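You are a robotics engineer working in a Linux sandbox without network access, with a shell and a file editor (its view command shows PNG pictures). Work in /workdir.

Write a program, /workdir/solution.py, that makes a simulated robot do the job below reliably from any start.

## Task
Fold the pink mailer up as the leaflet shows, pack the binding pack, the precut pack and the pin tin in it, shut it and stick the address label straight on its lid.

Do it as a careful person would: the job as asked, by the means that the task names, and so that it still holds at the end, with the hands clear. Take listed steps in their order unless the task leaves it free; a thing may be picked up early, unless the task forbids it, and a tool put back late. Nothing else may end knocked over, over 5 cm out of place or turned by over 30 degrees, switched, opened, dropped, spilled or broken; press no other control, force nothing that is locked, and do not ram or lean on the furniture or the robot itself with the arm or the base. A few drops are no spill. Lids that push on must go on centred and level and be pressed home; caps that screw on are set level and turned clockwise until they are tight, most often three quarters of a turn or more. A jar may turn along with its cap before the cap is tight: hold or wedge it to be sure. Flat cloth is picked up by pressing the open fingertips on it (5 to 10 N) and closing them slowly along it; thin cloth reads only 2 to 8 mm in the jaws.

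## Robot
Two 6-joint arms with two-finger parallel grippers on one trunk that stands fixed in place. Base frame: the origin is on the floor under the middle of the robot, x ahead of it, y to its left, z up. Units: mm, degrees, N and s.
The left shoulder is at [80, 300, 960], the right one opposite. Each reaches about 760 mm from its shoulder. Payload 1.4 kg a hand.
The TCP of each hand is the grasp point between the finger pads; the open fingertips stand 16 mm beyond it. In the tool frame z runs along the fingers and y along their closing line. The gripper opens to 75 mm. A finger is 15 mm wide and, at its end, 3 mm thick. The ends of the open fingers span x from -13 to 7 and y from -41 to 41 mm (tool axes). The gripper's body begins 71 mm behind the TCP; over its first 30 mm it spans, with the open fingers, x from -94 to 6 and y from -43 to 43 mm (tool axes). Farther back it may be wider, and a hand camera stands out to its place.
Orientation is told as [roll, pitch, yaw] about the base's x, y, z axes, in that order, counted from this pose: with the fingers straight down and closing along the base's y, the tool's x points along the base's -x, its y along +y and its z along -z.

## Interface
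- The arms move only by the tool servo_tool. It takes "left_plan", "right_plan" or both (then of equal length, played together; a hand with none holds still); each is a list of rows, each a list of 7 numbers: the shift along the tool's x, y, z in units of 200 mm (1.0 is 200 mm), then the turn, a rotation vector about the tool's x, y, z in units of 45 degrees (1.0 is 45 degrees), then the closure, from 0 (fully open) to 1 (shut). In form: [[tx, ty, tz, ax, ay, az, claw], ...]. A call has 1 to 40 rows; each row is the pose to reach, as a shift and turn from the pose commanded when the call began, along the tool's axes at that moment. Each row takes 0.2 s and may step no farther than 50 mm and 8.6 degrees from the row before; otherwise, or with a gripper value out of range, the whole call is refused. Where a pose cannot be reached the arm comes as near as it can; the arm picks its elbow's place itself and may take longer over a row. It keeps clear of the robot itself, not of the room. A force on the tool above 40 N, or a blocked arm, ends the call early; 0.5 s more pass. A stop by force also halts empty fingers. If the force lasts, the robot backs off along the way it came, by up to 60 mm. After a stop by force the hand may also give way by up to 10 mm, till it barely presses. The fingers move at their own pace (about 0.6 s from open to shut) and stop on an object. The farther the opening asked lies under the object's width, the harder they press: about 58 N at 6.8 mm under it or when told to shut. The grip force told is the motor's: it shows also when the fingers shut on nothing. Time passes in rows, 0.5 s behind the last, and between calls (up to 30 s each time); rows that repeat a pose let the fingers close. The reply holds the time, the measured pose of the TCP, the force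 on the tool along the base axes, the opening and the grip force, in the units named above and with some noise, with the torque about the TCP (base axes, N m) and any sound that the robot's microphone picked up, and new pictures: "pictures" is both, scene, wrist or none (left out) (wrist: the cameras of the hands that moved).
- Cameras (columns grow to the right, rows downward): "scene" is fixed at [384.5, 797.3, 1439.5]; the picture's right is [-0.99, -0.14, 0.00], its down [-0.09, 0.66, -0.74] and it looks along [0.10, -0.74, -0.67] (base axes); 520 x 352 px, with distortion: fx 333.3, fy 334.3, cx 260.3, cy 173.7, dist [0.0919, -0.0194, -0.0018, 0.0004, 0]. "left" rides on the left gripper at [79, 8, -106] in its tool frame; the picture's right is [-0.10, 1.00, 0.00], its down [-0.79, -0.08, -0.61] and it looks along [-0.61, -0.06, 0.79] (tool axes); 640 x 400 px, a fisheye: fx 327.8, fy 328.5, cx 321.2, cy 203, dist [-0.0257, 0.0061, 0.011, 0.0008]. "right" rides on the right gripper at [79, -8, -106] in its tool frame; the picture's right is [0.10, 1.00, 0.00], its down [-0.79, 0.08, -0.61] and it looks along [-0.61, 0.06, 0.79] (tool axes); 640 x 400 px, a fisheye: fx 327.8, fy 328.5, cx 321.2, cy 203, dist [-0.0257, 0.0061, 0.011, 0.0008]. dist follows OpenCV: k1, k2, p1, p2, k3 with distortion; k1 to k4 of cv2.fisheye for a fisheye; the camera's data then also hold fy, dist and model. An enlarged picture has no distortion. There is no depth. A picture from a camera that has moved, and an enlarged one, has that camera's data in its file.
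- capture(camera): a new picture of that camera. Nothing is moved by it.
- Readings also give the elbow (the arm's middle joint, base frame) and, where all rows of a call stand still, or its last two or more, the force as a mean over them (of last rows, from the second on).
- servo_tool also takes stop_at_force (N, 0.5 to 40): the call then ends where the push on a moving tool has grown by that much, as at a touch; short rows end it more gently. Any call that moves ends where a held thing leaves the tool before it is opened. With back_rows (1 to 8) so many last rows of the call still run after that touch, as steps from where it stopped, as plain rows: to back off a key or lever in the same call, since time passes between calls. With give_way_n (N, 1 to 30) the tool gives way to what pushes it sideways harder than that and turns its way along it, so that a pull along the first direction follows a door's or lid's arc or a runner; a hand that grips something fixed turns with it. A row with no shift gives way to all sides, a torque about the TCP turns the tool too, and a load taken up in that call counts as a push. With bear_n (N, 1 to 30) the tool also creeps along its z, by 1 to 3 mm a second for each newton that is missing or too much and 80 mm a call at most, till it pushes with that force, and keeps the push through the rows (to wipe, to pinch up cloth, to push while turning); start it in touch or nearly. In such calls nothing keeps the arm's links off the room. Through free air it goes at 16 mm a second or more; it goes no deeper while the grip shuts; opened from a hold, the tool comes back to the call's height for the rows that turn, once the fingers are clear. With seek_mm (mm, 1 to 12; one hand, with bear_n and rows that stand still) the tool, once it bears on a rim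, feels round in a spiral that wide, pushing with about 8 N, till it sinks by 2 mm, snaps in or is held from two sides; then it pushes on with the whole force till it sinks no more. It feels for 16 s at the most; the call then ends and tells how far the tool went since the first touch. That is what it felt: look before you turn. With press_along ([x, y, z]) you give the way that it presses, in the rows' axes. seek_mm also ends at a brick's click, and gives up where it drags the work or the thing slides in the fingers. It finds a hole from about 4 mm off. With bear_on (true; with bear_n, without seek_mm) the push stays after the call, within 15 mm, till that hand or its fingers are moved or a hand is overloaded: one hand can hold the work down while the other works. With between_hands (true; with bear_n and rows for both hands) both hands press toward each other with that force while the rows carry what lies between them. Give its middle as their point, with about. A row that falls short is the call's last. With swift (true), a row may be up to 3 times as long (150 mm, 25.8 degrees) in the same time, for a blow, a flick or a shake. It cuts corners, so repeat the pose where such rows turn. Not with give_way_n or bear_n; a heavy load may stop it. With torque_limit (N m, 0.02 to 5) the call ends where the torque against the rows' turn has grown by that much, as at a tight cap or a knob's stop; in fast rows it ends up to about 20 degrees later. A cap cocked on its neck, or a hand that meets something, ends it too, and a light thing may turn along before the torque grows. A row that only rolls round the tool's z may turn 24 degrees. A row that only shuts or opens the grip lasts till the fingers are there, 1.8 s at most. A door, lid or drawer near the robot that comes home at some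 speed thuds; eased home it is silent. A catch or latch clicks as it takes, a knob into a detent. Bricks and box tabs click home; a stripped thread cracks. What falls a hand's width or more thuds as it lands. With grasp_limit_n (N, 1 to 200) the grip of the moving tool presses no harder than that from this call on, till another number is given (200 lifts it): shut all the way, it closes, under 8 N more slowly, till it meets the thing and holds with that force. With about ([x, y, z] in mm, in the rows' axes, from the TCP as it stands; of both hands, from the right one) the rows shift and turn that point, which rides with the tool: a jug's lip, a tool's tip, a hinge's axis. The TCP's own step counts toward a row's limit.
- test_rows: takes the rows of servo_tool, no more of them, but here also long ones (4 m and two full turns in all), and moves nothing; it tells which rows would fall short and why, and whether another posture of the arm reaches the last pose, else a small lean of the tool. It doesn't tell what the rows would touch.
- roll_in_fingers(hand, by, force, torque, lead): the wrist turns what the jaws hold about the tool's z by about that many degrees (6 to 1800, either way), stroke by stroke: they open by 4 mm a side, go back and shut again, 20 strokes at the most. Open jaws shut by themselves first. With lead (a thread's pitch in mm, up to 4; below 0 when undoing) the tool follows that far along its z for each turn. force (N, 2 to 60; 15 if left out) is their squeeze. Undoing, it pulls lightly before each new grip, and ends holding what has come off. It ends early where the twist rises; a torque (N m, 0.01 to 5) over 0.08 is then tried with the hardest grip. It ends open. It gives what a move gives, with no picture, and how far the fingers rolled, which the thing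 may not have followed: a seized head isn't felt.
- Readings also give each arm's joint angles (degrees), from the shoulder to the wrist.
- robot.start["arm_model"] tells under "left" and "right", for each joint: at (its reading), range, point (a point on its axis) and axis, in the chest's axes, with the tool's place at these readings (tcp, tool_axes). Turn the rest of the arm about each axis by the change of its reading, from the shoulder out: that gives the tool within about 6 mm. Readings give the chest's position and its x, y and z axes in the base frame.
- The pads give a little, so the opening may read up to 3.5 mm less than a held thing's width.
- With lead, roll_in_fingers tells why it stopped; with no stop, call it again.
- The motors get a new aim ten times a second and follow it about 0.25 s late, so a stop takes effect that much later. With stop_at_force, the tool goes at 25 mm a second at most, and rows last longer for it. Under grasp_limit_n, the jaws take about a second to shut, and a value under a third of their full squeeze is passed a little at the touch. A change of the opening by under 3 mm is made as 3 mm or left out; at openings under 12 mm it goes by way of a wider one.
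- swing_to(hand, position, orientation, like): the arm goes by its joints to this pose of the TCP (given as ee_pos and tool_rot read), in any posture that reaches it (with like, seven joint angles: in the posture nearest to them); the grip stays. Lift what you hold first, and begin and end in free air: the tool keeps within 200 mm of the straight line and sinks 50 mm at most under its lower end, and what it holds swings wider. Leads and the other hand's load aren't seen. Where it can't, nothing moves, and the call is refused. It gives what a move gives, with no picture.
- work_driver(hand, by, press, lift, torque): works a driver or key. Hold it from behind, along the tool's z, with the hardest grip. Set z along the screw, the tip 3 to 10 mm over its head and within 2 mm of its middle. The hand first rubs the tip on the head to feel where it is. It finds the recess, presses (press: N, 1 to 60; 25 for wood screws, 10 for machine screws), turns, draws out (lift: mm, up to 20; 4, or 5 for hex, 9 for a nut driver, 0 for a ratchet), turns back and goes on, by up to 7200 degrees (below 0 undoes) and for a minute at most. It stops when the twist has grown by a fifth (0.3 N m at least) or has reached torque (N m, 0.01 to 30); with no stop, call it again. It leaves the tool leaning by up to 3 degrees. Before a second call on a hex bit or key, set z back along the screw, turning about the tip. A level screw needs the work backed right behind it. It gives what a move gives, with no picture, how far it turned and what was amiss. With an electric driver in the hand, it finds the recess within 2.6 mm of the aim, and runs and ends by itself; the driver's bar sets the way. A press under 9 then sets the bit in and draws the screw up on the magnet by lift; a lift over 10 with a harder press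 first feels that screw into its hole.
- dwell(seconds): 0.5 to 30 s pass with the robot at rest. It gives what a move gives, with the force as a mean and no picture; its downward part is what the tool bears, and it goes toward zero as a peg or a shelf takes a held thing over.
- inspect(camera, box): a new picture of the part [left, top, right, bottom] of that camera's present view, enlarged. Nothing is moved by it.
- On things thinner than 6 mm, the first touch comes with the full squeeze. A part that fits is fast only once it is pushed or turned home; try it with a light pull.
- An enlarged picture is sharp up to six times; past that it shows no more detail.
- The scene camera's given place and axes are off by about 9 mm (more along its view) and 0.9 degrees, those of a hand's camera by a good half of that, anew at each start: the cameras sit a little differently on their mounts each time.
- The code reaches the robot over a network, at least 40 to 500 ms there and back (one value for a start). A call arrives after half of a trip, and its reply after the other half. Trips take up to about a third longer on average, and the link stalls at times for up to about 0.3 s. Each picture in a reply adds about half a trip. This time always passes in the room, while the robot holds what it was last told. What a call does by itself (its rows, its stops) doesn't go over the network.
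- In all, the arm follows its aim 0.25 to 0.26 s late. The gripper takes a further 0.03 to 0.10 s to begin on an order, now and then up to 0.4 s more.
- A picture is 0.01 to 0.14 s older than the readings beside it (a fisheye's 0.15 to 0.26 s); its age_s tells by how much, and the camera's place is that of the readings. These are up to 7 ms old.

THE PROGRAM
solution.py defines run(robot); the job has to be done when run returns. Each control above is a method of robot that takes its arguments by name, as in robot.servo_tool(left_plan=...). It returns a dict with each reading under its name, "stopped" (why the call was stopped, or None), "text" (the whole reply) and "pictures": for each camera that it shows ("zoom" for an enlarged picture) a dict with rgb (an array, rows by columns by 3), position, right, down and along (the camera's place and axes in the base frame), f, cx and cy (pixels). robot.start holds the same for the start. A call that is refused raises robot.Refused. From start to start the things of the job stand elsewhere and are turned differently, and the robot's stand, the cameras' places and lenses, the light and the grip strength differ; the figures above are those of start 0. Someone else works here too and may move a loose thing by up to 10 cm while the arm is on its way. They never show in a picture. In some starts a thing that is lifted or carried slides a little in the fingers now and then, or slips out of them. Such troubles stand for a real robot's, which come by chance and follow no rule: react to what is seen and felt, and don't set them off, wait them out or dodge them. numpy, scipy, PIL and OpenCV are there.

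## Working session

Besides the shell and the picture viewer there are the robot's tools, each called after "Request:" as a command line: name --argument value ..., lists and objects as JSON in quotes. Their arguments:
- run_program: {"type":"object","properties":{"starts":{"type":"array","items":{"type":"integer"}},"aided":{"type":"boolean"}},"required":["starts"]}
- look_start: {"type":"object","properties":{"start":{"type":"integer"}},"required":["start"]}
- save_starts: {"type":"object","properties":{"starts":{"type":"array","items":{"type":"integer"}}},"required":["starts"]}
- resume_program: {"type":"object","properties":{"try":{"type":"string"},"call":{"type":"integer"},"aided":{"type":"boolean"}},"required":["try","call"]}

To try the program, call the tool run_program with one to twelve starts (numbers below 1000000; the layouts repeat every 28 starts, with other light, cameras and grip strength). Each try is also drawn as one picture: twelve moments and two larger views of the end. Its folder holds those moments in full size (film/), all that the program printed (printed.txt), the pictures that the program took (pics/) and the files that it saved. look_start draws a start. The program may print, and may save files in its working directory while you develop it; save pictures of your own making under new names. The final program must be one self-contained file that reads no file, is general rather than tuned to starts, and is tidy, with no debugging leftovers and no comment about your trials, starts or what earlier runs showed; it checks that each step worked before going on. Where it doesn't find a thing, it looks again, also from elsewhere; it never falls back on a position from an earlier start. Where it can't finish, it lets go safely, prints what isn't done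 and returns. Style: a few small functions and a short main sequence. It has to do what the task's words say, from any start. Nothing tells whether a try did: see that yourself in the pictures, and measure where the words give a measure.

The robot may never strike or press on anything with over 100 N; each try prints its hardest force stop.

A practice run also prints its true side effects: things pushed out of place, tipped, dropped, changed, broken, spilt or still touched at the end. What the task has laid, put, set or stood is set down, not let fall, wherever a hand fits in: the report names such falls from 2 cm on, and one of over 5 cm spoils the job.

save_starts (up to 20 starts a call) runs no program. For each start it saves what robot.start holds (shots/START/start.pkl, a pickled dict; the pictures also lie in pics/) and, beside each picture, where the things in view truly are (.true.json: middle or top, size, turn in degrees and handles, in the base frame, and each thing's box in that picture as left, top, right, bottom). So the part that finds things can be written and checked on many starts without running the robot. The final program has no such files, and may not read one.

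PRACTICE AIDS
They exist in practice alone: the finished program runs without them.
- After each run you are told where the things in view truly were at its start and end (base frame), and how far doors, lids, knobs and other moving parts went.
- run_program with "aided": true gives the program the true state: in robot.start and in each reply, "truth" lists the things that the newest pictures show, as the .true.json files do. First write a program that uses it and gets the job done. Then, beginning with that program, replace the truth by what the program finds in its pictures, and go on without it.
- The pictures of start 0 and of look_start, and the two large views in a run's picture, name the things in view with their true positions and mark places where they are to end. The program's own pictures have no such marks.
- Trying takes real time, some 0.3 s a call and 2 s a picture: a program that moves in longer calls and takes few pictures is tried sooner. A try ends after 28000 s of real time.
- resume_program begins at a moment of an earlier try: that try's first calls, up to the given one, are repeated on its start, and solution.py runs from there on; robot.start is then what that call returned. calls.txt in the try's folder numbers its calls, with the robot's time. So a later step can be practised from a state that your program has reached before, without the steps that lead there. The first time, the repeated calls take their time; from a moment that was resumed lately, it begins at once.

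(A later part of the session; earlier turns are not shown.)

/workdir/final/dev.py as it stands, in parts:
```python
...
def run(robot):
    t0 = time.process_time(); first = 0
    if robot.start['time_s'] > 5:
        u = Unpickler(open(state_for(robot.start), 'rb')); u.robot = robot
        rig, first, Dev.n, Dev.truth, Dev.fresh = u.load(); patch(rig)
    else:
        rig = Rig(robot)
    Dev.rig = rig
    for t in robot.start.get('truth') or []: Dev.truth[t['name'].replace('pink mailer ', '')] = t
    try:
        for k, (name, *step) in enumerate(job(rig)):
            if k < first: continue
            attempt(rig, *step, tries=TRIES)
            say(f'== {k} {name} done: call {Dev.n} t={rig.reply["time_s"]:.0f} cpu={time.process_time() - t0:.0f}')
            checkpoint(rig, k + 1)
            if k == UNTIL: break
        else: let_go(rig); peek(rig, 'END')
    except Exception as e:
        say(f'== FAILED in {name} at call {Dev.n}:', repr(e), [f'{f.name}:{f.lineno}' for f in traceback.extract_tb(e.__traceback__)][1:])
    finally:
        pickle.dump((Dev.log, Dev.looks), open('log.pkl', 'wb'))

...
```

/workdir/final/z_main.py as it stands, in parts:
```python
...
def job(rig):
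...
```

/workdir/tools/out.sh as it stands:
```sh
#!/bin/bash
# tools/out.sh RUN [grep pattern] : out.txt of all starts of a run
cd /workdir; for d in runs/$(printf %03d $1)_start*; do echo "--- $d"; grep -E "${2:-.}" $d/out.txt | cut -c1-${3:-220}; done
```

Request:
run_program --starts '[19,1,14,20,4,25]' --aided true

```text
start 19: the program ran to its end; ended at 1749 s after 1002 calls; force stops 0; side effects: none; picture: runs/067_start19/film.png
truly, at the start (base frame, mm): pink mailer middle [411.0, 90.0, 741.0], turned -89.0 degrees; binding pack middle [485.0, -311.0, 748.0], turned 176.0 degrees; pink mailer inside top [415.0, 90.0, 742.0], turned -89.0 degrees; precut pack middle [427.0, 412.0, 748.0], turned -58.0 degrees; pin tin middle [625.0, 305.0, 748.0], turned 48.0 degrees; address label middle [595.0, -123.0, 815.0], turned -109.0 degrees; pink mailer left front ear middle [321.0, 205.0, 741.0], turned to -0.0 degrees (shut 90.0, open 0.0); pink mailer right front ear middle [324.0, -28.0, 741.0], turned to -0.0 degrees (shut 90.0, open 0.0); pink mailer left outer wall middle [409.0, 214.0, 741.0], turned to -0.0 degrees (shut 90.0, open 0.0); pink mailer left wall top middle [409.0, 247.0, 741.0], turned to 0.0 degrees (shut 90.0, open 0.0); pink mailer right wall top middle [413.0, -68.0, 741.0], turned to 0.0 degrees (shut 90.0, open 0.0); pink mailer right inner wall middle [413.0, -101.0, 741.0], turned to 0.0 degrees (shut 90.0, open 0.0); pink mailer front wall middle [321.0, 88.0, 741.0], turned to 0.0 degrees (shut 90.0, open 0.0); pink mailer right outer wall middle [412.0, -35.0, 741.0], turned to -0.0 degrees (shut 90.0, open 0.0); pink mailer left inner wall middle [408.0, 280.0, 741.0], turned to 0.0 degrees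 (shut 90.0, open 0.0); pink mailer left back ear middle [497.0, 208.0, 741.0], turned to 0.0 degrees (shut 90.0, open 0.0)
truly, at the end (base frame, mm): pink mailer middle [470.0, 48.0, 741.0], turned 0.0 degrees; binding pack middle [364.0, -427.0, 748.0], turned 89.0 degrees; pink mailer inside top [470.0, 52.0, 742.0], turned 0.0 degrees; precut pack middle [434.0, 540.0, 748.0], turned -2.0 degrees; pin tin middle [532.0, 537.0, 748.0], turned 90.0 degrees; address label middle [595.0, -123.0, 815.0], turned -109.0 degrees
truly, parts that move: pink mailer left front ear turns from 90 (shut) to 0 (open) degrees: -0 at the start, -0 to -0 on the way, 0 at the end; pink mailer right front ear turns from 90 (shut) to 0 (open) degrees: -0 at the start, -0 to 0.1 on the way, 0.1 at the end; pink mailer left outer wall turns from 90 (shut) to 0 (open) degrees: -0 at the start, -0 to -0 on the way, 0 at the end; pink mailer left wall top turns from 90 (shut) to 0 (open) degrees: 0 at the start, 0 to 0 on the way, -0 at the end; pink mailer right wall top turns from 90 (shut) to 0 (open) degrees: 0 at the start, 0 to 0 on the way, 0 at the end; pink mailer right inner wall turns from 90 (shut) to 0 (open) degrees: 0 at the start, 0 to 0 on the way, -0 at the end; pink mailer front wall turns from 90 (shut) to 0 (open) degrees: 0 at the start, -0.1 to 0 on the way, 0 at the end; pink mailer right outer wall turns from 90 (shut) to 0 (open) degrees: -0 at the start, -0 to -0 on the way, -0 at the end

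start 1: the program ran to its end; ended at 655 s after 331 calls; force stops 0; side effects: none; picture: runs/067_start1/film.png
truly, at the start (base frame, mm): pink mailer middle [480.0, 1.0, 741.0], turned 49.0 degrees; binding pack middle [279.0, -338.0, 748.0], turned 44.0 degrees; pink mailer inside top [477.0, 3.0, 742.0], turned 49.0 degrees; precut pack middle [478.0, 221.0, 748.0], turned -22.0 degrees; pin tin middle [502.0, 303.0, 748.0], turned -93.0 degrees; address label middle [484.0, -406.0, 815.0], turned -124.0 degrees; pink mailer lid middle [345.0, 116.0, 741.0], turned to 0.0 degrees (shut 90.0, open 0.0); pink mailer left inner wall middle [356.0, -144.0, 741.0], turned to 0.0 degrees (shut 90.0, open 0.0); pink mailer left wall top middle [378.0, -119.0, 741.0], turned to 0.0 degrees (shut 90.0, open 0.0); pink mailer left lid wing middle [274.0, 35.0, 741.0], turned to 0.0 degrees (shut 90.0, open 0.0); pink mailer tuck flap middle [281.0, 172.0, 741.0], turned to -0.0 degrees (shut 90.0, open 0.0); pink mailer back wall middle [412.0, 59.0, 741.0], turned to -0.0 degrees (shut 90.0, open 0.0); pink mailer left outer wall middle [399.0, -94.0, 741.0], turned to -0.0 degrees (shut 90.0, open 0.0); pink mailer left back ear middle [338.0, -31.0, 741.0], turned to 0.0 degrees (shut 90.0, open 0.0); pink mailer left front ear middle [471.0, -145.0, 741.0], turned to -0.0 degrees (shut 90.0, open 0.0); pink mailer right lid wing middle [415.0, 200.0, 741.0], turned to 0.0 degrees (shut 90.0, open 0.0)
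truly, at the end (base frame, mm): pink mailer middle [389.0, -6.0, 741.0], turned 6.0 degrees; binding pack middle [281.0, -357.0, 748.0], turned -91.0 degrees; pink mailer inside top [388.0, -2.0, 742.0], turned 6.0 degrees; address label middle [484.0, -406.0, 815.0], turned -124.0 degrees; cone pin middle [360.0, -675.0, 784.0], turned -90.0 degrees; cone pin middle [405.0, -675.0, 784.0], turned -90.0 degrees; thread guide middle [435.0, -578.0, 753.0], turned -180.0 degrees; cone pin middle [450.0, -675.0, 784.0], turned -90.0 degrees
truly, parts that move: pink mailer lid turns from 90 (shut) to 0 (open) degrees: 0 at the start, 0 to 0.2 on the way, 0.2 at the end; pink mailer left inner wall turns from 90 (shut) to 0 (open) degrees: 0 at the start, -5.1 to 0 on the way, -1 at the end; pink mailer left wall top turns from 90 (shut) to 0 (open) degrees: 0 at the start, -4.8 to 0 on the way, -0.9 at the end; pink mailer left lid wing turns from 90 (shut) to 0 (open) degrees: 0 at the start, 0 to 0 on the way, 0 at the end; pink mailer tuck flap turns from 90 (shut) to 0 (open) degrees: -0 at the start, -0 to -0 on the way, 0 at the end; pink mailer back wall turns from 90 (shut) to 0 (open) degrees: -0 at the start, -0.1 to 0.3 on the way, -0 at the end; pink mailer left outer wall turns from 90 (shut) to 0 (open) degrees: -0 at the start, -1.2 to 0.7 on the way, 0.7 at the end; pink mailer left back ear turns from 90 (shut) to 0 (open) degrees: 0 at the start, 0 to 0 on the way, 0 at the end

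start 14: the program ran to its end; ended at 881 s after 501 calls; force stops 0; side effects: none; picture: runs/067_start14/film.png
truly, at the start (base frame, mm): pink mailer middle [495.0, 171.0, 741.0], turned -156.0 degrees; binding pack middle [400.0, -237.0, 748.0], turned 116.0 degrees; pink mailer inside top [496.0, 167.0, 742.0], turned -156.0 degrees; precut pack middle [354.0, 319.0, 748.0], turned -120.0 degrees; pin tin middle [478.0, 367.0, 748.0], turned -148.0 degrees; address label middle [523.0, -287.0, 815.0], turned -94.0 degrees; pink mailer right front ear middle [352.0, 204.0, 741.0], turned to -0.0 degrees (shut 90.0, open 0.0); pink mailer front wall middle [459.0, 252.0, 741.0], turned to 0.0 degrees (shut 90.0, open 0.0); pink mailer right outer wall middle [381.0, 121.0, 741.0], turned to -0.0 degrees (shut 90.0, open 0.0); pink mailer right inner wall middle [320.0, 94.0, 741.0], turned to 0.0 degrees (shut 90.0, open 0.0); pink mailer right wall top middle [350.0, 108.0, 741.0], turned to 0.0 degrees (shut 90.0, open 0.0); pink mailer right back ear middle [423.0, 43.0, 741.0], turned to 0.0 degrees (shut 90.0, open 0.0); pink mailer left front ear middle [567.0, 298.0, 741.0], turned to -0.0 degrees (shut 90.0, open 0.0); pink mailer right lid wing middle [467.0, -37.0, 741.0], turned to 0.0 degrees (shut 90.0, open 0.0); pink mailer left outer wall middle [609.0, 221.0, 741.0], turned to -0.0 degrees (shut 90.0, open 0.0); pink mailer back wall middle [531.0, 89.0, 741.0], turned to -0.0 degrees (shut 90.0, open 0.0)
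truly, at the end (base frame, mm): pink mailer middle [425.0, 89.0, 741.0], turned 7.0 degrees; binding pack middle [323.0, -347.0, 748.0], turned 148.0 degrees; pink mailer inside top [425.0, 93.0, 742.0], turned 7.0 degrees; precut pack middle [351.0, 491.0, 748.0], turned 28.0 degrees; pin tin middle [472.0, 489.0, 748.0], turned 118.0 degrees; address label middle [523.0, -287.0, 815.0], turned -94.0 degrees; cone pin middle [410.0, -575.0, 784.0], turned -90.0 degrees; pink mailer left lid wing middle [296.0, 255.0, 741.0], turned to 0.0 degrees (shut 90.0, open 0.0); pink mailer tuck flap middle [394.0, 351.0, 741.0], turned to 0.2 degrees (shut 90.0, open 0.0)
truly, parts that move: pink mailer right front ear turns from 90 (shut) to 0 (open) degrees: -0 at the start, -0.1 to -0 on the way, -0 at the end; pink mailer front wall turns from 90 (shut) to 0 (open) degrees: 0 at the start, 0 to 16.4 on the way, 1.5 at the end; pink mailer right outer wall turns from 90 (shut) to 0 (open) degrees: -0 at the start, -0 to 0.3 on the way, 0 at the end; pink mailer right inner wall turns from 90 (shut) to 0 (open) degrees: 0 at the start, 0 to 0.1 on the way, 0 at the end; pink mailer right wall top turns from 90 (shut) to 0 (open) degrees: 0 at the start, 0 to 0 on the way, -0 at the end; pink mailer right back ear turns from 90 (shut) to 0 (open) degrees: 0 at the start, 0 to 0 on the way, 0 at the end; pink mailer left front ear turns from 90 (shut) to 0 (open) degrees: -0 at the start, -0.1 to -0 on the way, -0.1 at the end; pink mailer right lid wing turns from 90 (shut) to 0 (open) degrees: 0 at the start, 0 to 0 on the way, 0 at the end

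start 20: the program ran to its end; ended at 739 s after 419 calls; force stops 0; side effects: none; picture: runs/067_start20/film.png
truly, at the start (base frame, mm): pink mailer middle [447.0, -48.0, 741.0], turned -58.0 degrees; binding pack middle [345.0, -317.0, 748.0], turned 28.0 degrees; pink mailer inside top [451.0, -46.0, 742.0], turned -58.0 degrees; precut pack middle [384.0, 217.0, 748.0], turned -15.0 degrees; pin tin middle [476.0, 208.0, 748.0], turned -159.0 degrees; address label middle [465.0, -429.0, 815.0], turned -64.0 degrees; pink mailer left inner wall middle [347.0, 114.0, 741.0], turned to 0.0 degrees (shut 90.0, open 0.0); pink mailer left wall top middle [365.0, 86.0, 741.0], turned to 0.0 degrees (shut 90.0, open 0.0); pink mailer left outer wall middle [382.0, 57.0, 741.0], turned to -0.0 degrees (shut 90.0, open 0.0); pink mailer left front ear middle [311.0, 5.0, 741.0], turned to -0.0 degrees (shut 90.0, open 0.0); pink mailer right front ear middle [434.0, -194.0, 741.0], turned to -0.0 degrees (shut 90.0, open 0.0); pink mailer left back ear middle [461.0, 97.0, 741.0], turned to 0.0 degrees (shut 90.0, open 0.0); pink mailer front wall middle [372.0, -95.0, 741.0], turned to 0.0 degrees (shut 90.0, open 0.0); pink mailer right outer wall middle [513.0, -154.0, 741.0], turned to -0.0 degrees (shut 90.0, open 0.0); label feeder middle [499.0, -412.0, 777.0], turned -64.0 degrees; pink mailer right wall top middle [530.0, -183.0, 741.0], turned to 0.0 degrees (shut 90.0, open 0.0)
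truly, at the end (base frame, mm): pink mailer middle [435.0, 94.0, 741.0], turned 13.0 degrees; binding pack middle [326.0, -432.0, 748.0], turned -91.0 degrees; pink mailer inside top [434.0, 98.0, 742.0], turned 13.0 degrees; pin tin middle [590.0, 379.0, 748.0], turned -122.0 degrees; address label middle [465.0, -429.0, 815.0], turned -64.0 degrees; pink mailer tuck flap middle [376.0, 350.0, 741.0], turned to 0.1 degrees (shut 90.0, open 0.0); pink mailer left lid wing middle [289.0, 244.0, 742.0], turned to 1.3 degrees (shut 90.0, open 0.0); cone pin middle [410.0, -675.0, 784.0], turned -90.0 degrees
truly, parts that move: pink mailer left inner wall turns from 90 (shut) to 0 (open) degrees: 0 at the start, -12.9 to 0 on the way, -0.6 at the end; pink mailer left wall top turns from 90 (shut) to 0 (open) degrees: 0 at the start, -12.6 to 0 on the way, -0.4 at the end; pink mailer left outer wall turns from 90 (shut) to 0 (open) degrees: -0 at the start, -8.2 to 0.6 on the way, 0.6 at the end; pink mailer left front ear turns from 90 (shut) to 0 (open) degrees: -0 at the start, -0 to -0 on the way, -0 at the end; pink mailer right front ear turns from 90 (shut) to 0 (open) degrees: -0 at the start, -0 to -0 on the way, -0 at the end; pink mailer left back ear turns from 90 (shut) to 0 (open) degrees: 0 at the start, 0 to 1.4 on the way, 1.3 at the end; pink mailer front wall turns from 90 (shut) to 0 (open) degrees: 0 at the start, 0 to 42.4 on the way, 19.7 at the end; pink mailer right outer wall turns from 90 (shut) to 0 (open) degrees: -0 at the start, -0 to 0.1 on the way, 0 at the end

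start 4: the program ran to its end; ended at 715 s after 381 calls; force stops 0; side effects: none; picture: runs/067_start4/film.png
truly, at the start (base frame, mm): pink mailer middle [437.0, 52.0, 741.0], turned -52.0 degrees; binding pack middle [590.0, -334.0, 748.0], turned -160.0 degrees; pink mailer inside top [440.0, 54.0, 742.0], turned -52.0 degrees; precut pack middle [613.0, 144.0, 750.0], turned -99.0 degrees; pin tin middle [562.0, 261.0, 750.0], turned 102.0 degrees; address label middle [694.0, -376.0, 815.0], turned -89.0 degrees; pink mailer left front ear middle [295.0, 89.0, 741.0], turned to -0.0 degrees (shut 90.0, open 0.0); pink mailer left outer wall middle [360.0, 149.0, 741.0], turned to 0.0 degrees (shut 90.0, open 0.0); pink mailer left wall top middle [339.0, 175.0, 741.0], turned to -0.0 degrees (shut 90.0, open 0.0); pink mailer left inner wall middle [319.0, 201.0, 741.0], turned to -0.0 degrees (shut 90.0, open 0.0); pink mailer front wall middle [367.0, -4.0, 741.0], turned to 0.0 degrees (shut 90.0, open 0.0); pink mailer left back ear middle [433.0, 198.0, 741.0], turned to 0.0 degrees (shut 90.0, open 0.0); pink mailer right front ear middle [440.0, -95.0, 741.0], turned to -0.0 degrees (shut 90.0, open 0.0); pink mailer back wall middle [507.0, 107.0, 741.0], turned to -0.0 degrees (shut 90.0, open 0.0); pink mailer left lid wing middle [510.0, 248.0, 741.0], turned to 0.0 degrees (shut 90.0, open 0.0); pink mailer right outer wall middle [514.0, -46.0, 741.0], turned to -0.0 degrees (shut 90.0, open 0.0)
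truly, at the end (base frame, mm): pink mailer middle [482.0, 68.0, 741.0], turned 14.0 degrees; binding pack middle [590.0, -334.0, 748.0], turned -160.0 degrees; pink mailer inside top [481.0, 71.0, 742.0], turned 14.0 degrees; precut pack middle [388.0, 466.0, 748.0], turned -119.0 degrees; pin tin middle [550.0, 384.0, 748.0], turned -119.0 degrees; address label middle [694.0, -376.0, 815.0], turned -89.0 degrees
truly, parts that move: pink mailer left front ear turns from 90 (shut) to 0 (open) degrees: -0 at the start, -1.9 to -0 on the way, -0.9 at the end; pink mailer left outer wall turns from 90 (shut) to 0 (open) degrees: 0 at the start, -8.6 to 2.6 on the way, 1.7 at the end; pink mailer left wall top turns from 90 (shut) to 0 (open) degrees: -0 at the start, -14.9 to 1.7 on the way, 1.6 at the end; pink mailer left inner wall turns from 90 (shut) to 0 (open) degrees: -0 at the start, -21.1 to -0 on the way, -6.3 at the end; pink mailer front wall turns from 90 (shut) to 0 (open) degrees: 0 at the start, 0 to 125.2 on the way, 46.2 at the end; pink mailer left back ear turns from 90 (shut) to 0 (open) degrees: 0 at the start, 0 to 0.1 on the way, 0 at the end; pink mailer right front ear turns from 90 (shut) to 0 (open) degrees: -0 at the start, -0 to -0 on the way, 0 at the end; pink mailer back wall turns from 90 (shut) to 0 (open) degrees: -0 at the start, -0.7 to 1.5 on the way, -0.3 at the end

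start 25: the program ran to its end; ended at 556 s after 286 calls; force stops 0; side effects: none; picture: runs/067_start25/film.png
truly, at the start (base frame, mm): pink mailer middle [512.0, 158.0, 741.0], turned 133.0 degrees; binding pack middle [526.0, -164.0, 748.0], turned -35.0 degrees; pink mailer inside top [509.0, 155.0, 742.0], turned 133.0 degrees; precut pack middle [539.0, 403.0, 748.0], turned -169.0 degrees; pin tin middle [719.0, 289.0, 748.0], turned 127.0 degrees; address label middle [703.0, -185.0, 815.0], turned -96.0 degrees; pink mailer tuck flap middle [318.0, -20.0, 741.0], turned to -0.0 degrees (shut 90.0, open 0.0); pink mailer lid middle [381.0, 37.0, 741.0], turned to -0.0 degrees (shut 90.0, open 0.0); pink mailer right back ear middle [368.0, 184.0, 741.0], turned to 0.0 degrees (shut 90.0, open 0.0); pink mailer right lid wing middle [306.0, 116.0, 741.0], turned to 0.0 degrees (shut 90.0, open 0.0); pink mailer right inner wall middle [382.0, 298.0, 741.0], turned to -0.0 degrees (shut 90.0, open 0.0); pink mailer left lid wing middle [453.0, -43.0, 741.0], turned to 0.0 degrees (shut 90.0, open 0.0); pink mailer right wall top middle [405.0, 274.0, 741.0], turned to -0.0 degrees (shut 90.0, open 0.0); pink mailer right outer wall middle [427.0, 249.0, 741.0], turned to -0.0 degrees (shut 90.0, open 0.0); pink mailer back wall middle [446.0, 97.0, 741.0], turned to -0.0 degrees (shut 90.0, open 0.0); pink mailer right front ear middle [497.0, 303.0, 741.0], turned to -0.0 degrees (shut 90.0, open 0.0)
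truly, at the end (base frame, mm): pink mailer middle [536.0, 52.0, 741.0], turned 52.0 degrees; pink mailer inside top [533.0, 54.0, 742.0], turned 52.0 degrees; precut pack middle [539.0, 403.0, 748.0], turned -169.0 degrees; pin tin middle [570.0, 542.0, 748.0], turned 121.0 degrees; address label middle [703.0, -185.0, 815.0], turned -96.0 degrees
truly, parts that move: pink mailer tuck flap turns from 90 (shut) to 0 (open) degrees: -0 at the start, -0 to -0 on the way, 0 at the end; pink mailer lid turns from 90 (shut) to 0 (open) degrees: -0 at the start, -0 to -0 on the way, 0 at the end; pink mailer right back ear turns from 90 (shut) to 0 (open) degrees: 0 at the start, 0 to 0 on the way, 0 at the end; pink mailer right lid wing turns from 90 (shut) to 0 (open) degrees: 0 at the start, 0 to 0 on the way, 0 at the end; pink mailer right inner wall turns from 90 (shut) to 0 (open) degrees: -0 at the start, -0 to -0 on the way, -0 at the end; pink mailer left lid wing turns from 90 (shut) to 0 (open) degrees: 0 at the start, 0 to 0 on the way, 0 at the end; pink mailer right wall top turns from 90 (shut) to 0 (open) degrees: -0 at the start, -0 to 0.1 on the way, 0.1 at the end; pink mailer right outer wall turns from 90 (shut) to 0 (open) degrees: -0 at the start, -0 to -0 on the way, -0 at the end
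```

```bash
cd /workdir; tools/out.sh 67 '==|!!!|\*\*\*|END' 170 | grep -v "click" | sed -e 's/ done: call//' | awk '/^== [0-9]/{last=$0; next} {if(last)print last; last=""; print} END{if(last)print last}'
```

```text
--- runs/067_start1
== 2 move the packs aside 203 t=412 cpu=13
   [266] *** {'left hand out of reach, approached as far as the arm can': "row 1 (row 1: the arm would meet the robot's body; short by 4.0 mm and 0.0 degrees)"}
   [266] !!! the left hand fell short of its way ['fold_front:1627', 'get_under_front:1614', 'tip_blank:1589', 'reach:448', 'steer:439', 'move:414', 'move:509', 'play:534
   [290] *** {'left hand out of reach, approached as far as the arm can': "row 1 (row 1: the arm would meet the robot's body; short by 4.0 mm and 0.0 degrees)"}
   [290] !!! the left hand fell short of its way ['fold_front:1627', 'get_under_front:1614', 'tip_blank:1589', 'reach:448', 'steer:439', 'move:414', 'move:509', 'play:534
   [320] *** {'left hand out of reach, approached as far as the arm can': "row 1 (row 1: the arm would meet the robot's body; short by 5.0 mm and 0.0 degrees)"}
   [320] !!! the left hand fell short of its way ['fold_front:1627', 'get_under_front:1614', 'tip_blank:1593', 'steer:439', 'move:414', 'move:509', 'play:534']
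== FAILED in raise the front wall at call 331: Failed('fold_front failed 3 times') ['attempt:2084']
--- runs/067_start14
== 1 find the packs 138 t=263 cpu=10
   [170] *** {'stopped': 'stopped in row 6 (left hand): the held thing left the tool; the commanded pose is now the measured one'}
   [170] !!! stopped in row 6 (left hand): the held thing left the tool; the commanded pose is now the measured one ['park:1428', 'put_on_table:1391', 'travel:454', 'move
== 2 move the packs aside 229 t=430 cpu=14
   [386] !!! the blank did not tip ['fold_front:1627', 'get_under_front:1614', 'tip_blank:1601']
   [443] *** {'left hand out of reach, approached as far as the arm can': "row 19 (row 19: the arm would meet the robot's body; short by 10.0 mm and 2.0 degrees)"}
   [443] !!! the left hand fell short of its way ['fold_front:1631', 'move:414', 'move:509', 'play:534']
   [445] *** {'left hand out of reach, approached as far as the arm can': "row 1 (row 1: the arm would meet the robot's body; short by 15.0 mm and 0.0 degrees)"}
   [489] *** {'left hand out of reach, approached as far as the arm can': "row 16 (row 16: the arm would meet the robot's body; short by 8.0 mm and 2.0 degrees)"}
   [489] !!! the left hand fell short of its way ['fold_front:1631', 'move:414', 'move:509', 'play:534']
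   [491] *** {'left hand out of reach, approached as far as the arm can': "row 1 (row 1: the arm would meet the robot's body; short by 16.0 mm and 0.0 degrees)"}
== FAILED in raise the front wall at call 501: Failed('fold_front failed 3 times') ['attempt:2084']
--- runs/067_start19
== 2 move the packs aside 205 t=411 cpu=13
   [235] !!! the mailer does not look as it should ['fold_front:1627', 'get_under_front:1607', 'drag_to_edge:1512', 'look:2165', 'look:837']
   [618] !!! the blank could not be dragged to the edge of the table ['fold_front:1627', 'get_under_front:1607', 'drag_to_edge:1524']
   [992] !!! the blank could not be dragged to the edge of the table ['fold_front:1627', 'get_under_front:1607', 'drag_to_edge:1524']
== FAILED in raise the front wall at call 1002: Failed('fold_front failed 3 times') ['attempt:2084']
--- runs/067_start20
== 2 move the packs aside 199 t=380 cpu=13
   [312] *** {'left hand out of reach, approached as far as the arm can': "row 16 (row 16: the arm would meet the robot's body; short by 6.0 mm and 1.0 degrees)"}
   [312] !!! the left hand fell short of its way ['fold_front:1631', 'move:414', 'move:509', 'play:534']
   [314] *** {'left hand out of reach, approached as far as the arm can': "row 1 (row 1: the arm would meet the robot's body; short by 15.0 mm and 0.0 degrees)"}
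   [360] *** {'left hand out of reach, approached as far as the arm can': "row 15 (row 15: the arm would meet the robot's body; short by 5.0 mm and 1.0 degrees)"}
   [360] !!! the left hand fell short of its way ['fold_front:1631', 'move:414', 'move:509', 'play:534']
   [362] *** {'left hand out of reach, approached as far as the arm can': "row 1 (row 1: the arm would meet the robot's body; short by 15.0 mm and 0.0 degrees)"}
   [408] *** {'left hand out of reach, approached as far as the arm can': "row 15 (row 15: the arm would meet the robot's body; short by 9.0 mm and 2.0 degrees)"}
   [408] !!! the left hand fell short of its way ['fold_front:1631', 'move:414', 'move:509', 'play:534']
   [410] *** {'left hand out of reach, approached as far as the arm can': "row 1 (row 1: the arm would meet the robot's body; short by 16.0 mm and 0.0 degrees)"}
== FAILED in raise the front wall at call 419: Failed('fold_front failed 3 times') ['attempt:2084']
--- runs/067_start25
== 2 move the packs aside 190 t=405 cpu=12
   [248] !!! the mailer does not look as it should ['fold_front:1627', 'get_under_front:1607', 'drag_to_edge:1512', 'look:2165', 'look:837']
   [264] !!! the mailer does not look as it should ['fold_front:1625', 'look:2165', 'look:837']
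   [276] !!! the mailer does not look as it should ['fold_front:1625', 'look:2165', 'look:837']
== FAILED in raise the front wall at call 286: Failed('fold_front failed 3 times') ['attempt:2084']
--- runs/067_start4
== 3 raise the front wall 316 t=602 cpu=16
   [327] !!! the right hand missed the middle of the front wall ['fold_back:1681', 'hold_front:1651', 'take_hold:1549']
   [354] !!! the right hand missed the middle of the front wall ['fold_back:1681', 'hold_front:1651', 'take_hold:1549']
   [373] !!! the right hand missed the middle of the front wall ['fold_back:1681', 'hold_front:1651', 'take_hold:1549']
== FAILED in raise the back wall at call 381: Failed('fold_back failed 3 times') ['attempt:2084']
```

```bash
cd /workdir
cat > tools/fails.sh <<'E'
#!/bin/bash
# tools/fails.sh RUN : last finished step before each trouble
cd /workdir; tools/out.sh $1 '==|!!!|\*\*\*|END' ${2:-170} | grep -v "click" | sed -e 's/ done: call//' -e 's/hand out of reach, approached as far as the arm can/OOR/' | awk '/^== [0-9]/{last=$0; next} {if(last)print last; last=""; print} END{if(last)print last}'
E
chmod +x tools/fails.sh; for s in 19 25; do echo "-- $s"; grep -v "put " runs/067_start$s/out.txt | cut -c1-190 | head -24; done
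```

```text
-- 19
== 0 find the mailer done: call 110 t=229 cpu=7
[312.  -0.] 474 [('front', [482, -36, 0], -0.4), ('back', [413, 118, -50], 1.0), ('left', [420, 50, -72], 1.2), ('right', [450, -20, -104], 1.4), ('lid', [417, -40, -77], 0.9)]
== 1 find the packs done: call 141 t=302 cpu=10
== 2 move the packs aside done: call 205 t=411 cpu=13
[206] look 56/0.95 true [411  90 741 -89   0] off [9.8 3.6 0.6] 
[207] look 57/0.93 true [411  90 741 -89   0] off [10.3  3.2  0.7] 
[235] LOOK FAILED true [399 141 741 -42   0] off [ 22.3 -47.8 -46.3] 
   [235] !!! the mailer does not look as it should ['fold_front:1627', 'get_under_front:1607', 'drag_to_edge:1512', 'look:2165', 'look:837']
[251] look 481/0.96 true [399 141 741 -42   0] off [10.7  2.7  0.8] 
[252] look 237/0.95 true [399 141 741 -42   0] off [10.9  2.   0.9] 
[281] look 635/0.94 true [408  37 741 -10   0] off [11.8  3.1  0.2] 
[303] look 199/0.92 true [446   7 741   0   0] off [10.8  4.   0.7] 
[322] look 201/0.93 true [449  38 741   0   0] off [11.   2.8  1.1] 
[345] look 207/0.96 true [471  49 741   0   0] off [10.3  3.7  0.6] 
[374] look 621/0.84 true [443   1 741   0   0] off [11.6  2.8  0.4] 
[398] look 613/0.88 true [444  38 741   0   0] off [11.4  2.9  1.2] 
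[417] look 193/0.92 true [443   3 741   1   0] off [11.4  3.1  0.9] 
[435] look 195/0.92 true [446  37 741   1   0] off [11.7  3.2  1. ] 
[457] look 208/0.98 true [471  48 741   0   0] off [10.2  4.   0.7] 
[486] look 609/0.86 true [441   0 741   2   0] off [12.3  3.1  0.5] 
[510] look 611/0.89 true [445  37 741   1   0] off [10.8  3.6  1. ] 
[529] look 179/0.94 true [442   3 741   3   0] off [11.6  3.6  0.4] 
[548] look 186/0.91 true [444  35 741   1   0] off [11.6  3.5  0.9] 
[571] look 208/0.96 true [470  48 741   0   0] off [10.6  3.7  0.9] 
-- 25
== 0 find the mailer done: call 110 t=239 cpu=7
[346.   0.] 474 [('front', [528, 0, 4], 0.5), ('back', [449, 19, -58], 1.1), ('left', [450, 50, -72], 2.4), ('right', [450, -20, -104], 2.2), ('lid', [425, -40, -77], 0.4)]
== 1 find the packs done: call 141 t=315 cpu=10
== 2 move the packs aside done: call 190 t=405 cpu=12
[191] look 215/0.94 true [512 158 741 133   0] off [-5.6  3.6 -0.2] 
[192] look 217/0.95 true [512 158 741 133   0] off [-5.5  3.6 -0.2] 
[219] look 647/0.94 true [524 134 741 108   0] off [-4.8  3.3 -0.3] 
[248] LOOK FAILED true [536  52 741  52   0] off [-16.8  85.3  55.7] 
   [248] !!! the mailer does not look as it should ['fold_front:1627', 'get_under_front:1607', 'drag_to_edge:1512', 'look:2165', 'look:837']
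[264] LOOK FAILED true [536  52 741  52   0] off [-16.8  85.3  55.7] 
   [264] !!! the mailer does not look as it should ['fold_front:1625', 'look:2165', 'look:837']
[276] LOOK FAILED true [536  52 741  52   0] off [-16.8  85.3  55.7] 
   [276] !!! the mailer does not look as it should ['fold_front:1625', 'look:2165', 'look:837']
== FAILED in raise the front wall at call 286: Failed('fold_front failed 3 times') ['attempt:2084']
```

```bash
cd /workdir && for s in 4 20 14 1; do echo "-- $s"; grep -vE "put |out of reach|== [012] " runs/067_start$s/out.txt | sed -e 's/ true / /' -e "s/\['fold.*//" | cut -c1-200 | head -22; done
```

```text
-- 4
[304.   0.] 322 [('front', [490, 0, 8], 1.1), ('back', [405, 10, -62], 1.5), ('left', [450, 50, -72], 2.6), ('right', [450, -20, -104], 2.6), ('lid', [425, -40, -77], 0.8)]
[188] look 263/0.97 [437  52 741 -52   0] off [ 2.5 -4.1 -0.4] 
[189] look 263/0.97 [437  52 741 -52   0] off [ 2.5 -4.1 -0.4] 
[213] look 755/0.90 [474   1 741 -18   0] off [ 1.5 -3.6 -0.8] 
[233] look 800/0.89 [486   0 741   6   0] off [ 1.7 -3.7 -0.8] 
[244] look 450/0.93 [486   0 741   6   0] off [ 1.6 -4.  -0.8] 
[258] tip 336/0.92 seen [-6.4 -1.9 19.7 -3.   2.5 -1.1] [-8.2  2.6 18.6 -3.5  2.1 -0.5] front z 25 (25) true [479  -2 760   5   4] off [ 8.6 -2.   0.2] lo=-8(0) lt=-14(0) li=-14(0)
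[267] tip 317/0.92 seen [-8.7 -1.5 24.1 -4.   1.7 -1.2] [-10.1   2.8  23.7  -4.1   1.7  -0.5] front z 32 (32) true [477  -2 765   5   4] off [10.6 -2.   0.2] lo=-9(0) lt=-15(0) li=-20(0)
[284] look 485/0.93 [481  10 741   8   0] off [ 1.6 -2.7 -0.5] li=-8(0) front=17
[314] look 498/0.93 [483  20 741  13   0] off [ 2.7 -4.2 -0.6] li=-6(0) front=74
== 3 raise the front wall done: call 316 t=602 cpu=16
[321] look 389/0.94 [483  20 741  13   0] off [ 2.8 -2.6 -0.5] li=-6(0) front=74
   [327] !!! the right hand missed the middle of the front wall 
[343] look 481/0.69 [482  68 741  14   0] off [ 3.1 -4.4  0. ] li=-6(0) front=46(72)
[348] look 305/0.71 [482  68 741  14   0] off [ 3.3 -4.4  0.1] li=-6(0) front=46(72)
   [354] !!! the right hand missed the middle of the front wall 
[367] look 312/0.73 [482  68 741  14   0] off [ 3.6 -5.  -0. ] li=-6(0) front=46(72)
   [373] !!! the right hand missed the middle of the front wall 
== FAILED in raise the back wall at call 381: Failed('fold_back failed 3 times') ['attempt:2084']
-- 20
[251.  -0.] 332 [('front', [438, 99, 16], 1.0), ('back', [405, 10, -62], 1.2), ('left', [450, 50, -72], 2.6), ('right', [442, -11, -108], 1.4), ('lid', [411, 5, -73], 0.4)]
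[205] look 259/0.78 [447 -48 741 -58   0] off [ 0.  13.6  1.2] 
[211] look 257/0.77 [447 -48 741 -58   0] off [-0.3 14.8  1.1] 
[239] look 921/0.94 [471  14 741 -23   0] off [-1.7 14.4  1.5] 
[262] look 587/0.86 [452  79 741  10   0] off [-4.3 14.   1.5] 
[276] look 53/0.85 [445  85 741  13   0] off [-3.  12.4  1.9] 
[287] look 391/0.92 [445  85 741  13   0] off [-4.  12.8  1.9] 
[300] tip 220/0.84 seen [-8.  -0.7 33.1 -6.7  0.4 -2. ] [ -7.7 -15.7  30.6  -7.2   0.   -3.6] front z 48 (47) true [438  81 772  11   7] off [ 3.  16.8  3.9] li=-12(0) lt=-12(0) lo=-8(0)
   [312] !!! the left hand fell short of its way 
[324] look 221/0.94 [442  88 741  13   0] off [-3.  12.6  1.5] front=13
[325] look 222/0.94 [442  88 741  13   0] off [-2.9 12.7  1.5] front=13
[335] look 378/0.92 [442  88 741  13   0] off [-3.8 12.3  1.5] front=13
[348] tip 148/0.87 seen [-6.9  3.2 38.3 -7.6  2.5 -1.9] [ -5.9 -14.2  27.9  -6.7   0.1  -3.1] front z 53 (43) true [436  85 769  11   7] off [ 2.2 15.3  3.5] li=-12(0) lt=-11(0) lo=-8(0) front=13
   [360] !!! the left hand fell short of its way 
[372] look 224/0.95 [440  93 741  13   0] off [-3.8 12.4  2. ] front=16
[373] look 223/0.95 [440  93 741  13   0] off [-3.8 12.5  2. ] front=16
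[383] look 383/0.92 [440  93 741  13   0] off [-4.7 12.2  2. ] front=16
[397] tip 131/0.87 seen [-9.1  3.7 42.9 -8.3  2.9 -2.5] [ -7.9 -15.   29.3  -7.9  -0.1  -3.7] front z 59 (47) true [432  89 770  11   8] off [ 3.3 16.2  4. ] li=-13(0) lt=-13(0) lo=-8(0) front=16
   [408] !!! the left hand fell short of its way 
== FAILED in raise the front wall at call 419: Failed('fold_front failed 3 times') ['attempt:2084']
-- 14
[254.  -0.] 426 [('front', [438, 99, 12], 1.2), ('back', [399, 28, -62], 1.4), ('left', [450, 50, -72], 1.7), ('right', [414, 88, -104], 1.3), ('lid', [419, -67, -81], 0.2)]
   [170] *** {'stopped': 'stopped in row 6 (left hand): the held thing left the tool; the commanded pose is now the measured one'}
   [170] !!! stopped in row 6 (left hand): the held thing left the tool; the commanded pose is now the measured one ['park:1428', 'put_on_table:1391', 'travel:454', 'move:414', 'move:516']
[230] look 309/0.98 [ 495  171  741 -156    0] off [-5.3 12.1  1.1] 
[231] look 308/0.98 [ 495  171  741 -156    0] off [-5.6 11.3  1.3] 
[261] look 839/0.93 [ 384  152  741 -110    0] off [-3.5  8.6  2. ] 
[281] look 705/0.90 [370 132 741 -89   0] off [-3.3  9.   1.6] 
[304] look 736/0.92 [377 104 741 -47   0] off [-2.1  9.6  1.7] 
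[332] look 707/0.91 [407  84 741   4   0] off [-2.2 10.2  1.2] 
[346] look 219/0.95 [436  86 741  10   0] off [-3.1  9.8  1.1] 
[357] look 282/0.91 [436  86 741  10   0] off [-3.5 10.6  1.2] 
[370] tip 82/0.60 seen [-1.8 -4.  25.6 -6.   0.3  0.2] [ -6.9 -12.8  25.   -5.9   0.2  -2.7] front z 39 (38) true [428  83 766   8   6] off [ 4.5 13.6  3.2] lo=-8(0) lt=-13(0) li=-13(0)
[378] tip 64/0.47 seen [-8.8 -5.3 28.3 -5.1 -5.2 -1.7] [-11.3 -14.   38.4  -7.5  -2.7  -3.8] front z 44 (57) true [424  81 779   8   8] off [ 8.5 15.6  3.2] lo=-9(0) lt=-15(0) li=-19(0)
[386] tip 52/0.31 seen [ 3.6  1.8 24.1 -3.  -5.4  2.6] [-14.3 -13.2  45.3  -9.   -4.7  -4.1] front z 36 (68) true [421  81 786   7  10] off [11.5 15.6  4.2] lo=-9(0) lt=-14(0) li=-23(0)
   [386] !!! the blank did not tip 
[398] look 233/0.96 [437  73 742   5   0] off [-1.8 10.9  1.2] li=-10(0)
[399] look 226/0.95 [437  73 742   5   0] off [-1.7 11.   1.2] li=-10(0)
[409] look 258/0.83 [437  73 742   5   0] off [-2.2 10.7  0.9] li=-10(0)
[421] tip 133/0.76 seen [-7.5 -5.2 17.1 -2.5  3.1 -0.6] [ -6.2 -12.9  14.2  -3.    3.   -2.4] front z 21 (19) true [430  70 755   3   4] off [ 4.8 13.7  2.9] lo=-5(0) lt=-10(0) li=-23(0)
[428] tip 111/0.66 seen [-9.3 -4.2 19.  -3.   3.5 -1.2] [ -8.5 -13.9  17.6  -2.7   3.5  -2.7] front z 24 (22) true [428  69 759   3   5] off [ 6.8 14.7  2.9] lo=-7(0) lt=-13(0) li=-27(0)
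[433] tip 122/0.70 seen [-12.4  -5.2  23.5  -3.9   3.5  -1.3] [-12.5 -14.6  22.   -3.7   3.4  -3.3] front z 30 (28) true [424  68 763   3   5] off [10.8 15.7  2.9] lo=-8(0) lt=-14(0) li=-36(0)
   [443] !!! the left hand fell short of its way 
-- 1
[201.  -0.] 320 [('front', [392, -9, 4], 0.3), ('back', [353, -8, -66], 1.1), ('left', [450, 50, -72], 2.4), ('right', [442, -11, -104], 1.1), ('lid', [417, -13, -73], 0.7)]
[204] look 128/0.93 [480   1 741  49   0] off [-0.5 -0.1  0.5] 
[205] look 128/0.93 [480   1 741  49   0] off [-0.5 -0.1  0.5] 
[234] look 623/0.96 [371 -12 741  15   0] off [-0.6  0.1  0.5] 
[253] look 639/0.93 [388  -6 741   6   0] off [-2.1 -0.6  0.1] 
[265] look 459/0.97 [388  -6 741   6   0] off [-2.3 -1.1  0.1] 
   [266] !!! the left hand fell short of its way 
[278] look 276/0.99 [388  -6 741   6   0] off [-1.6 -0.7  0.2] 
[279] look 275/0.99 [388  -6 741   6   0] off [-1.4 -0.6  0.2] 
[289] look 459/0.96 [388  -6 741   6   0] off [-2.2 -1.2  0.1] 
   [290] !!! the left hand fell short of its way 
[302] look 276/0.99 [388  -6 741   6   0] off [-1.3 -0.7  0.2] 
[303] look 276/0.99 [388  -6 741   6   0] off [-1.4 -0.4  0.2] 
[313] look 460/0.97 [388  -6 741   6   0] off [-2.2 -0.7  0.1] 
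   [320] !!! the left hand fell short of its way 
== FAILED in raise the front wall at call 331: Failed('fold_front failed 3 times') ['attempt:2084']
```

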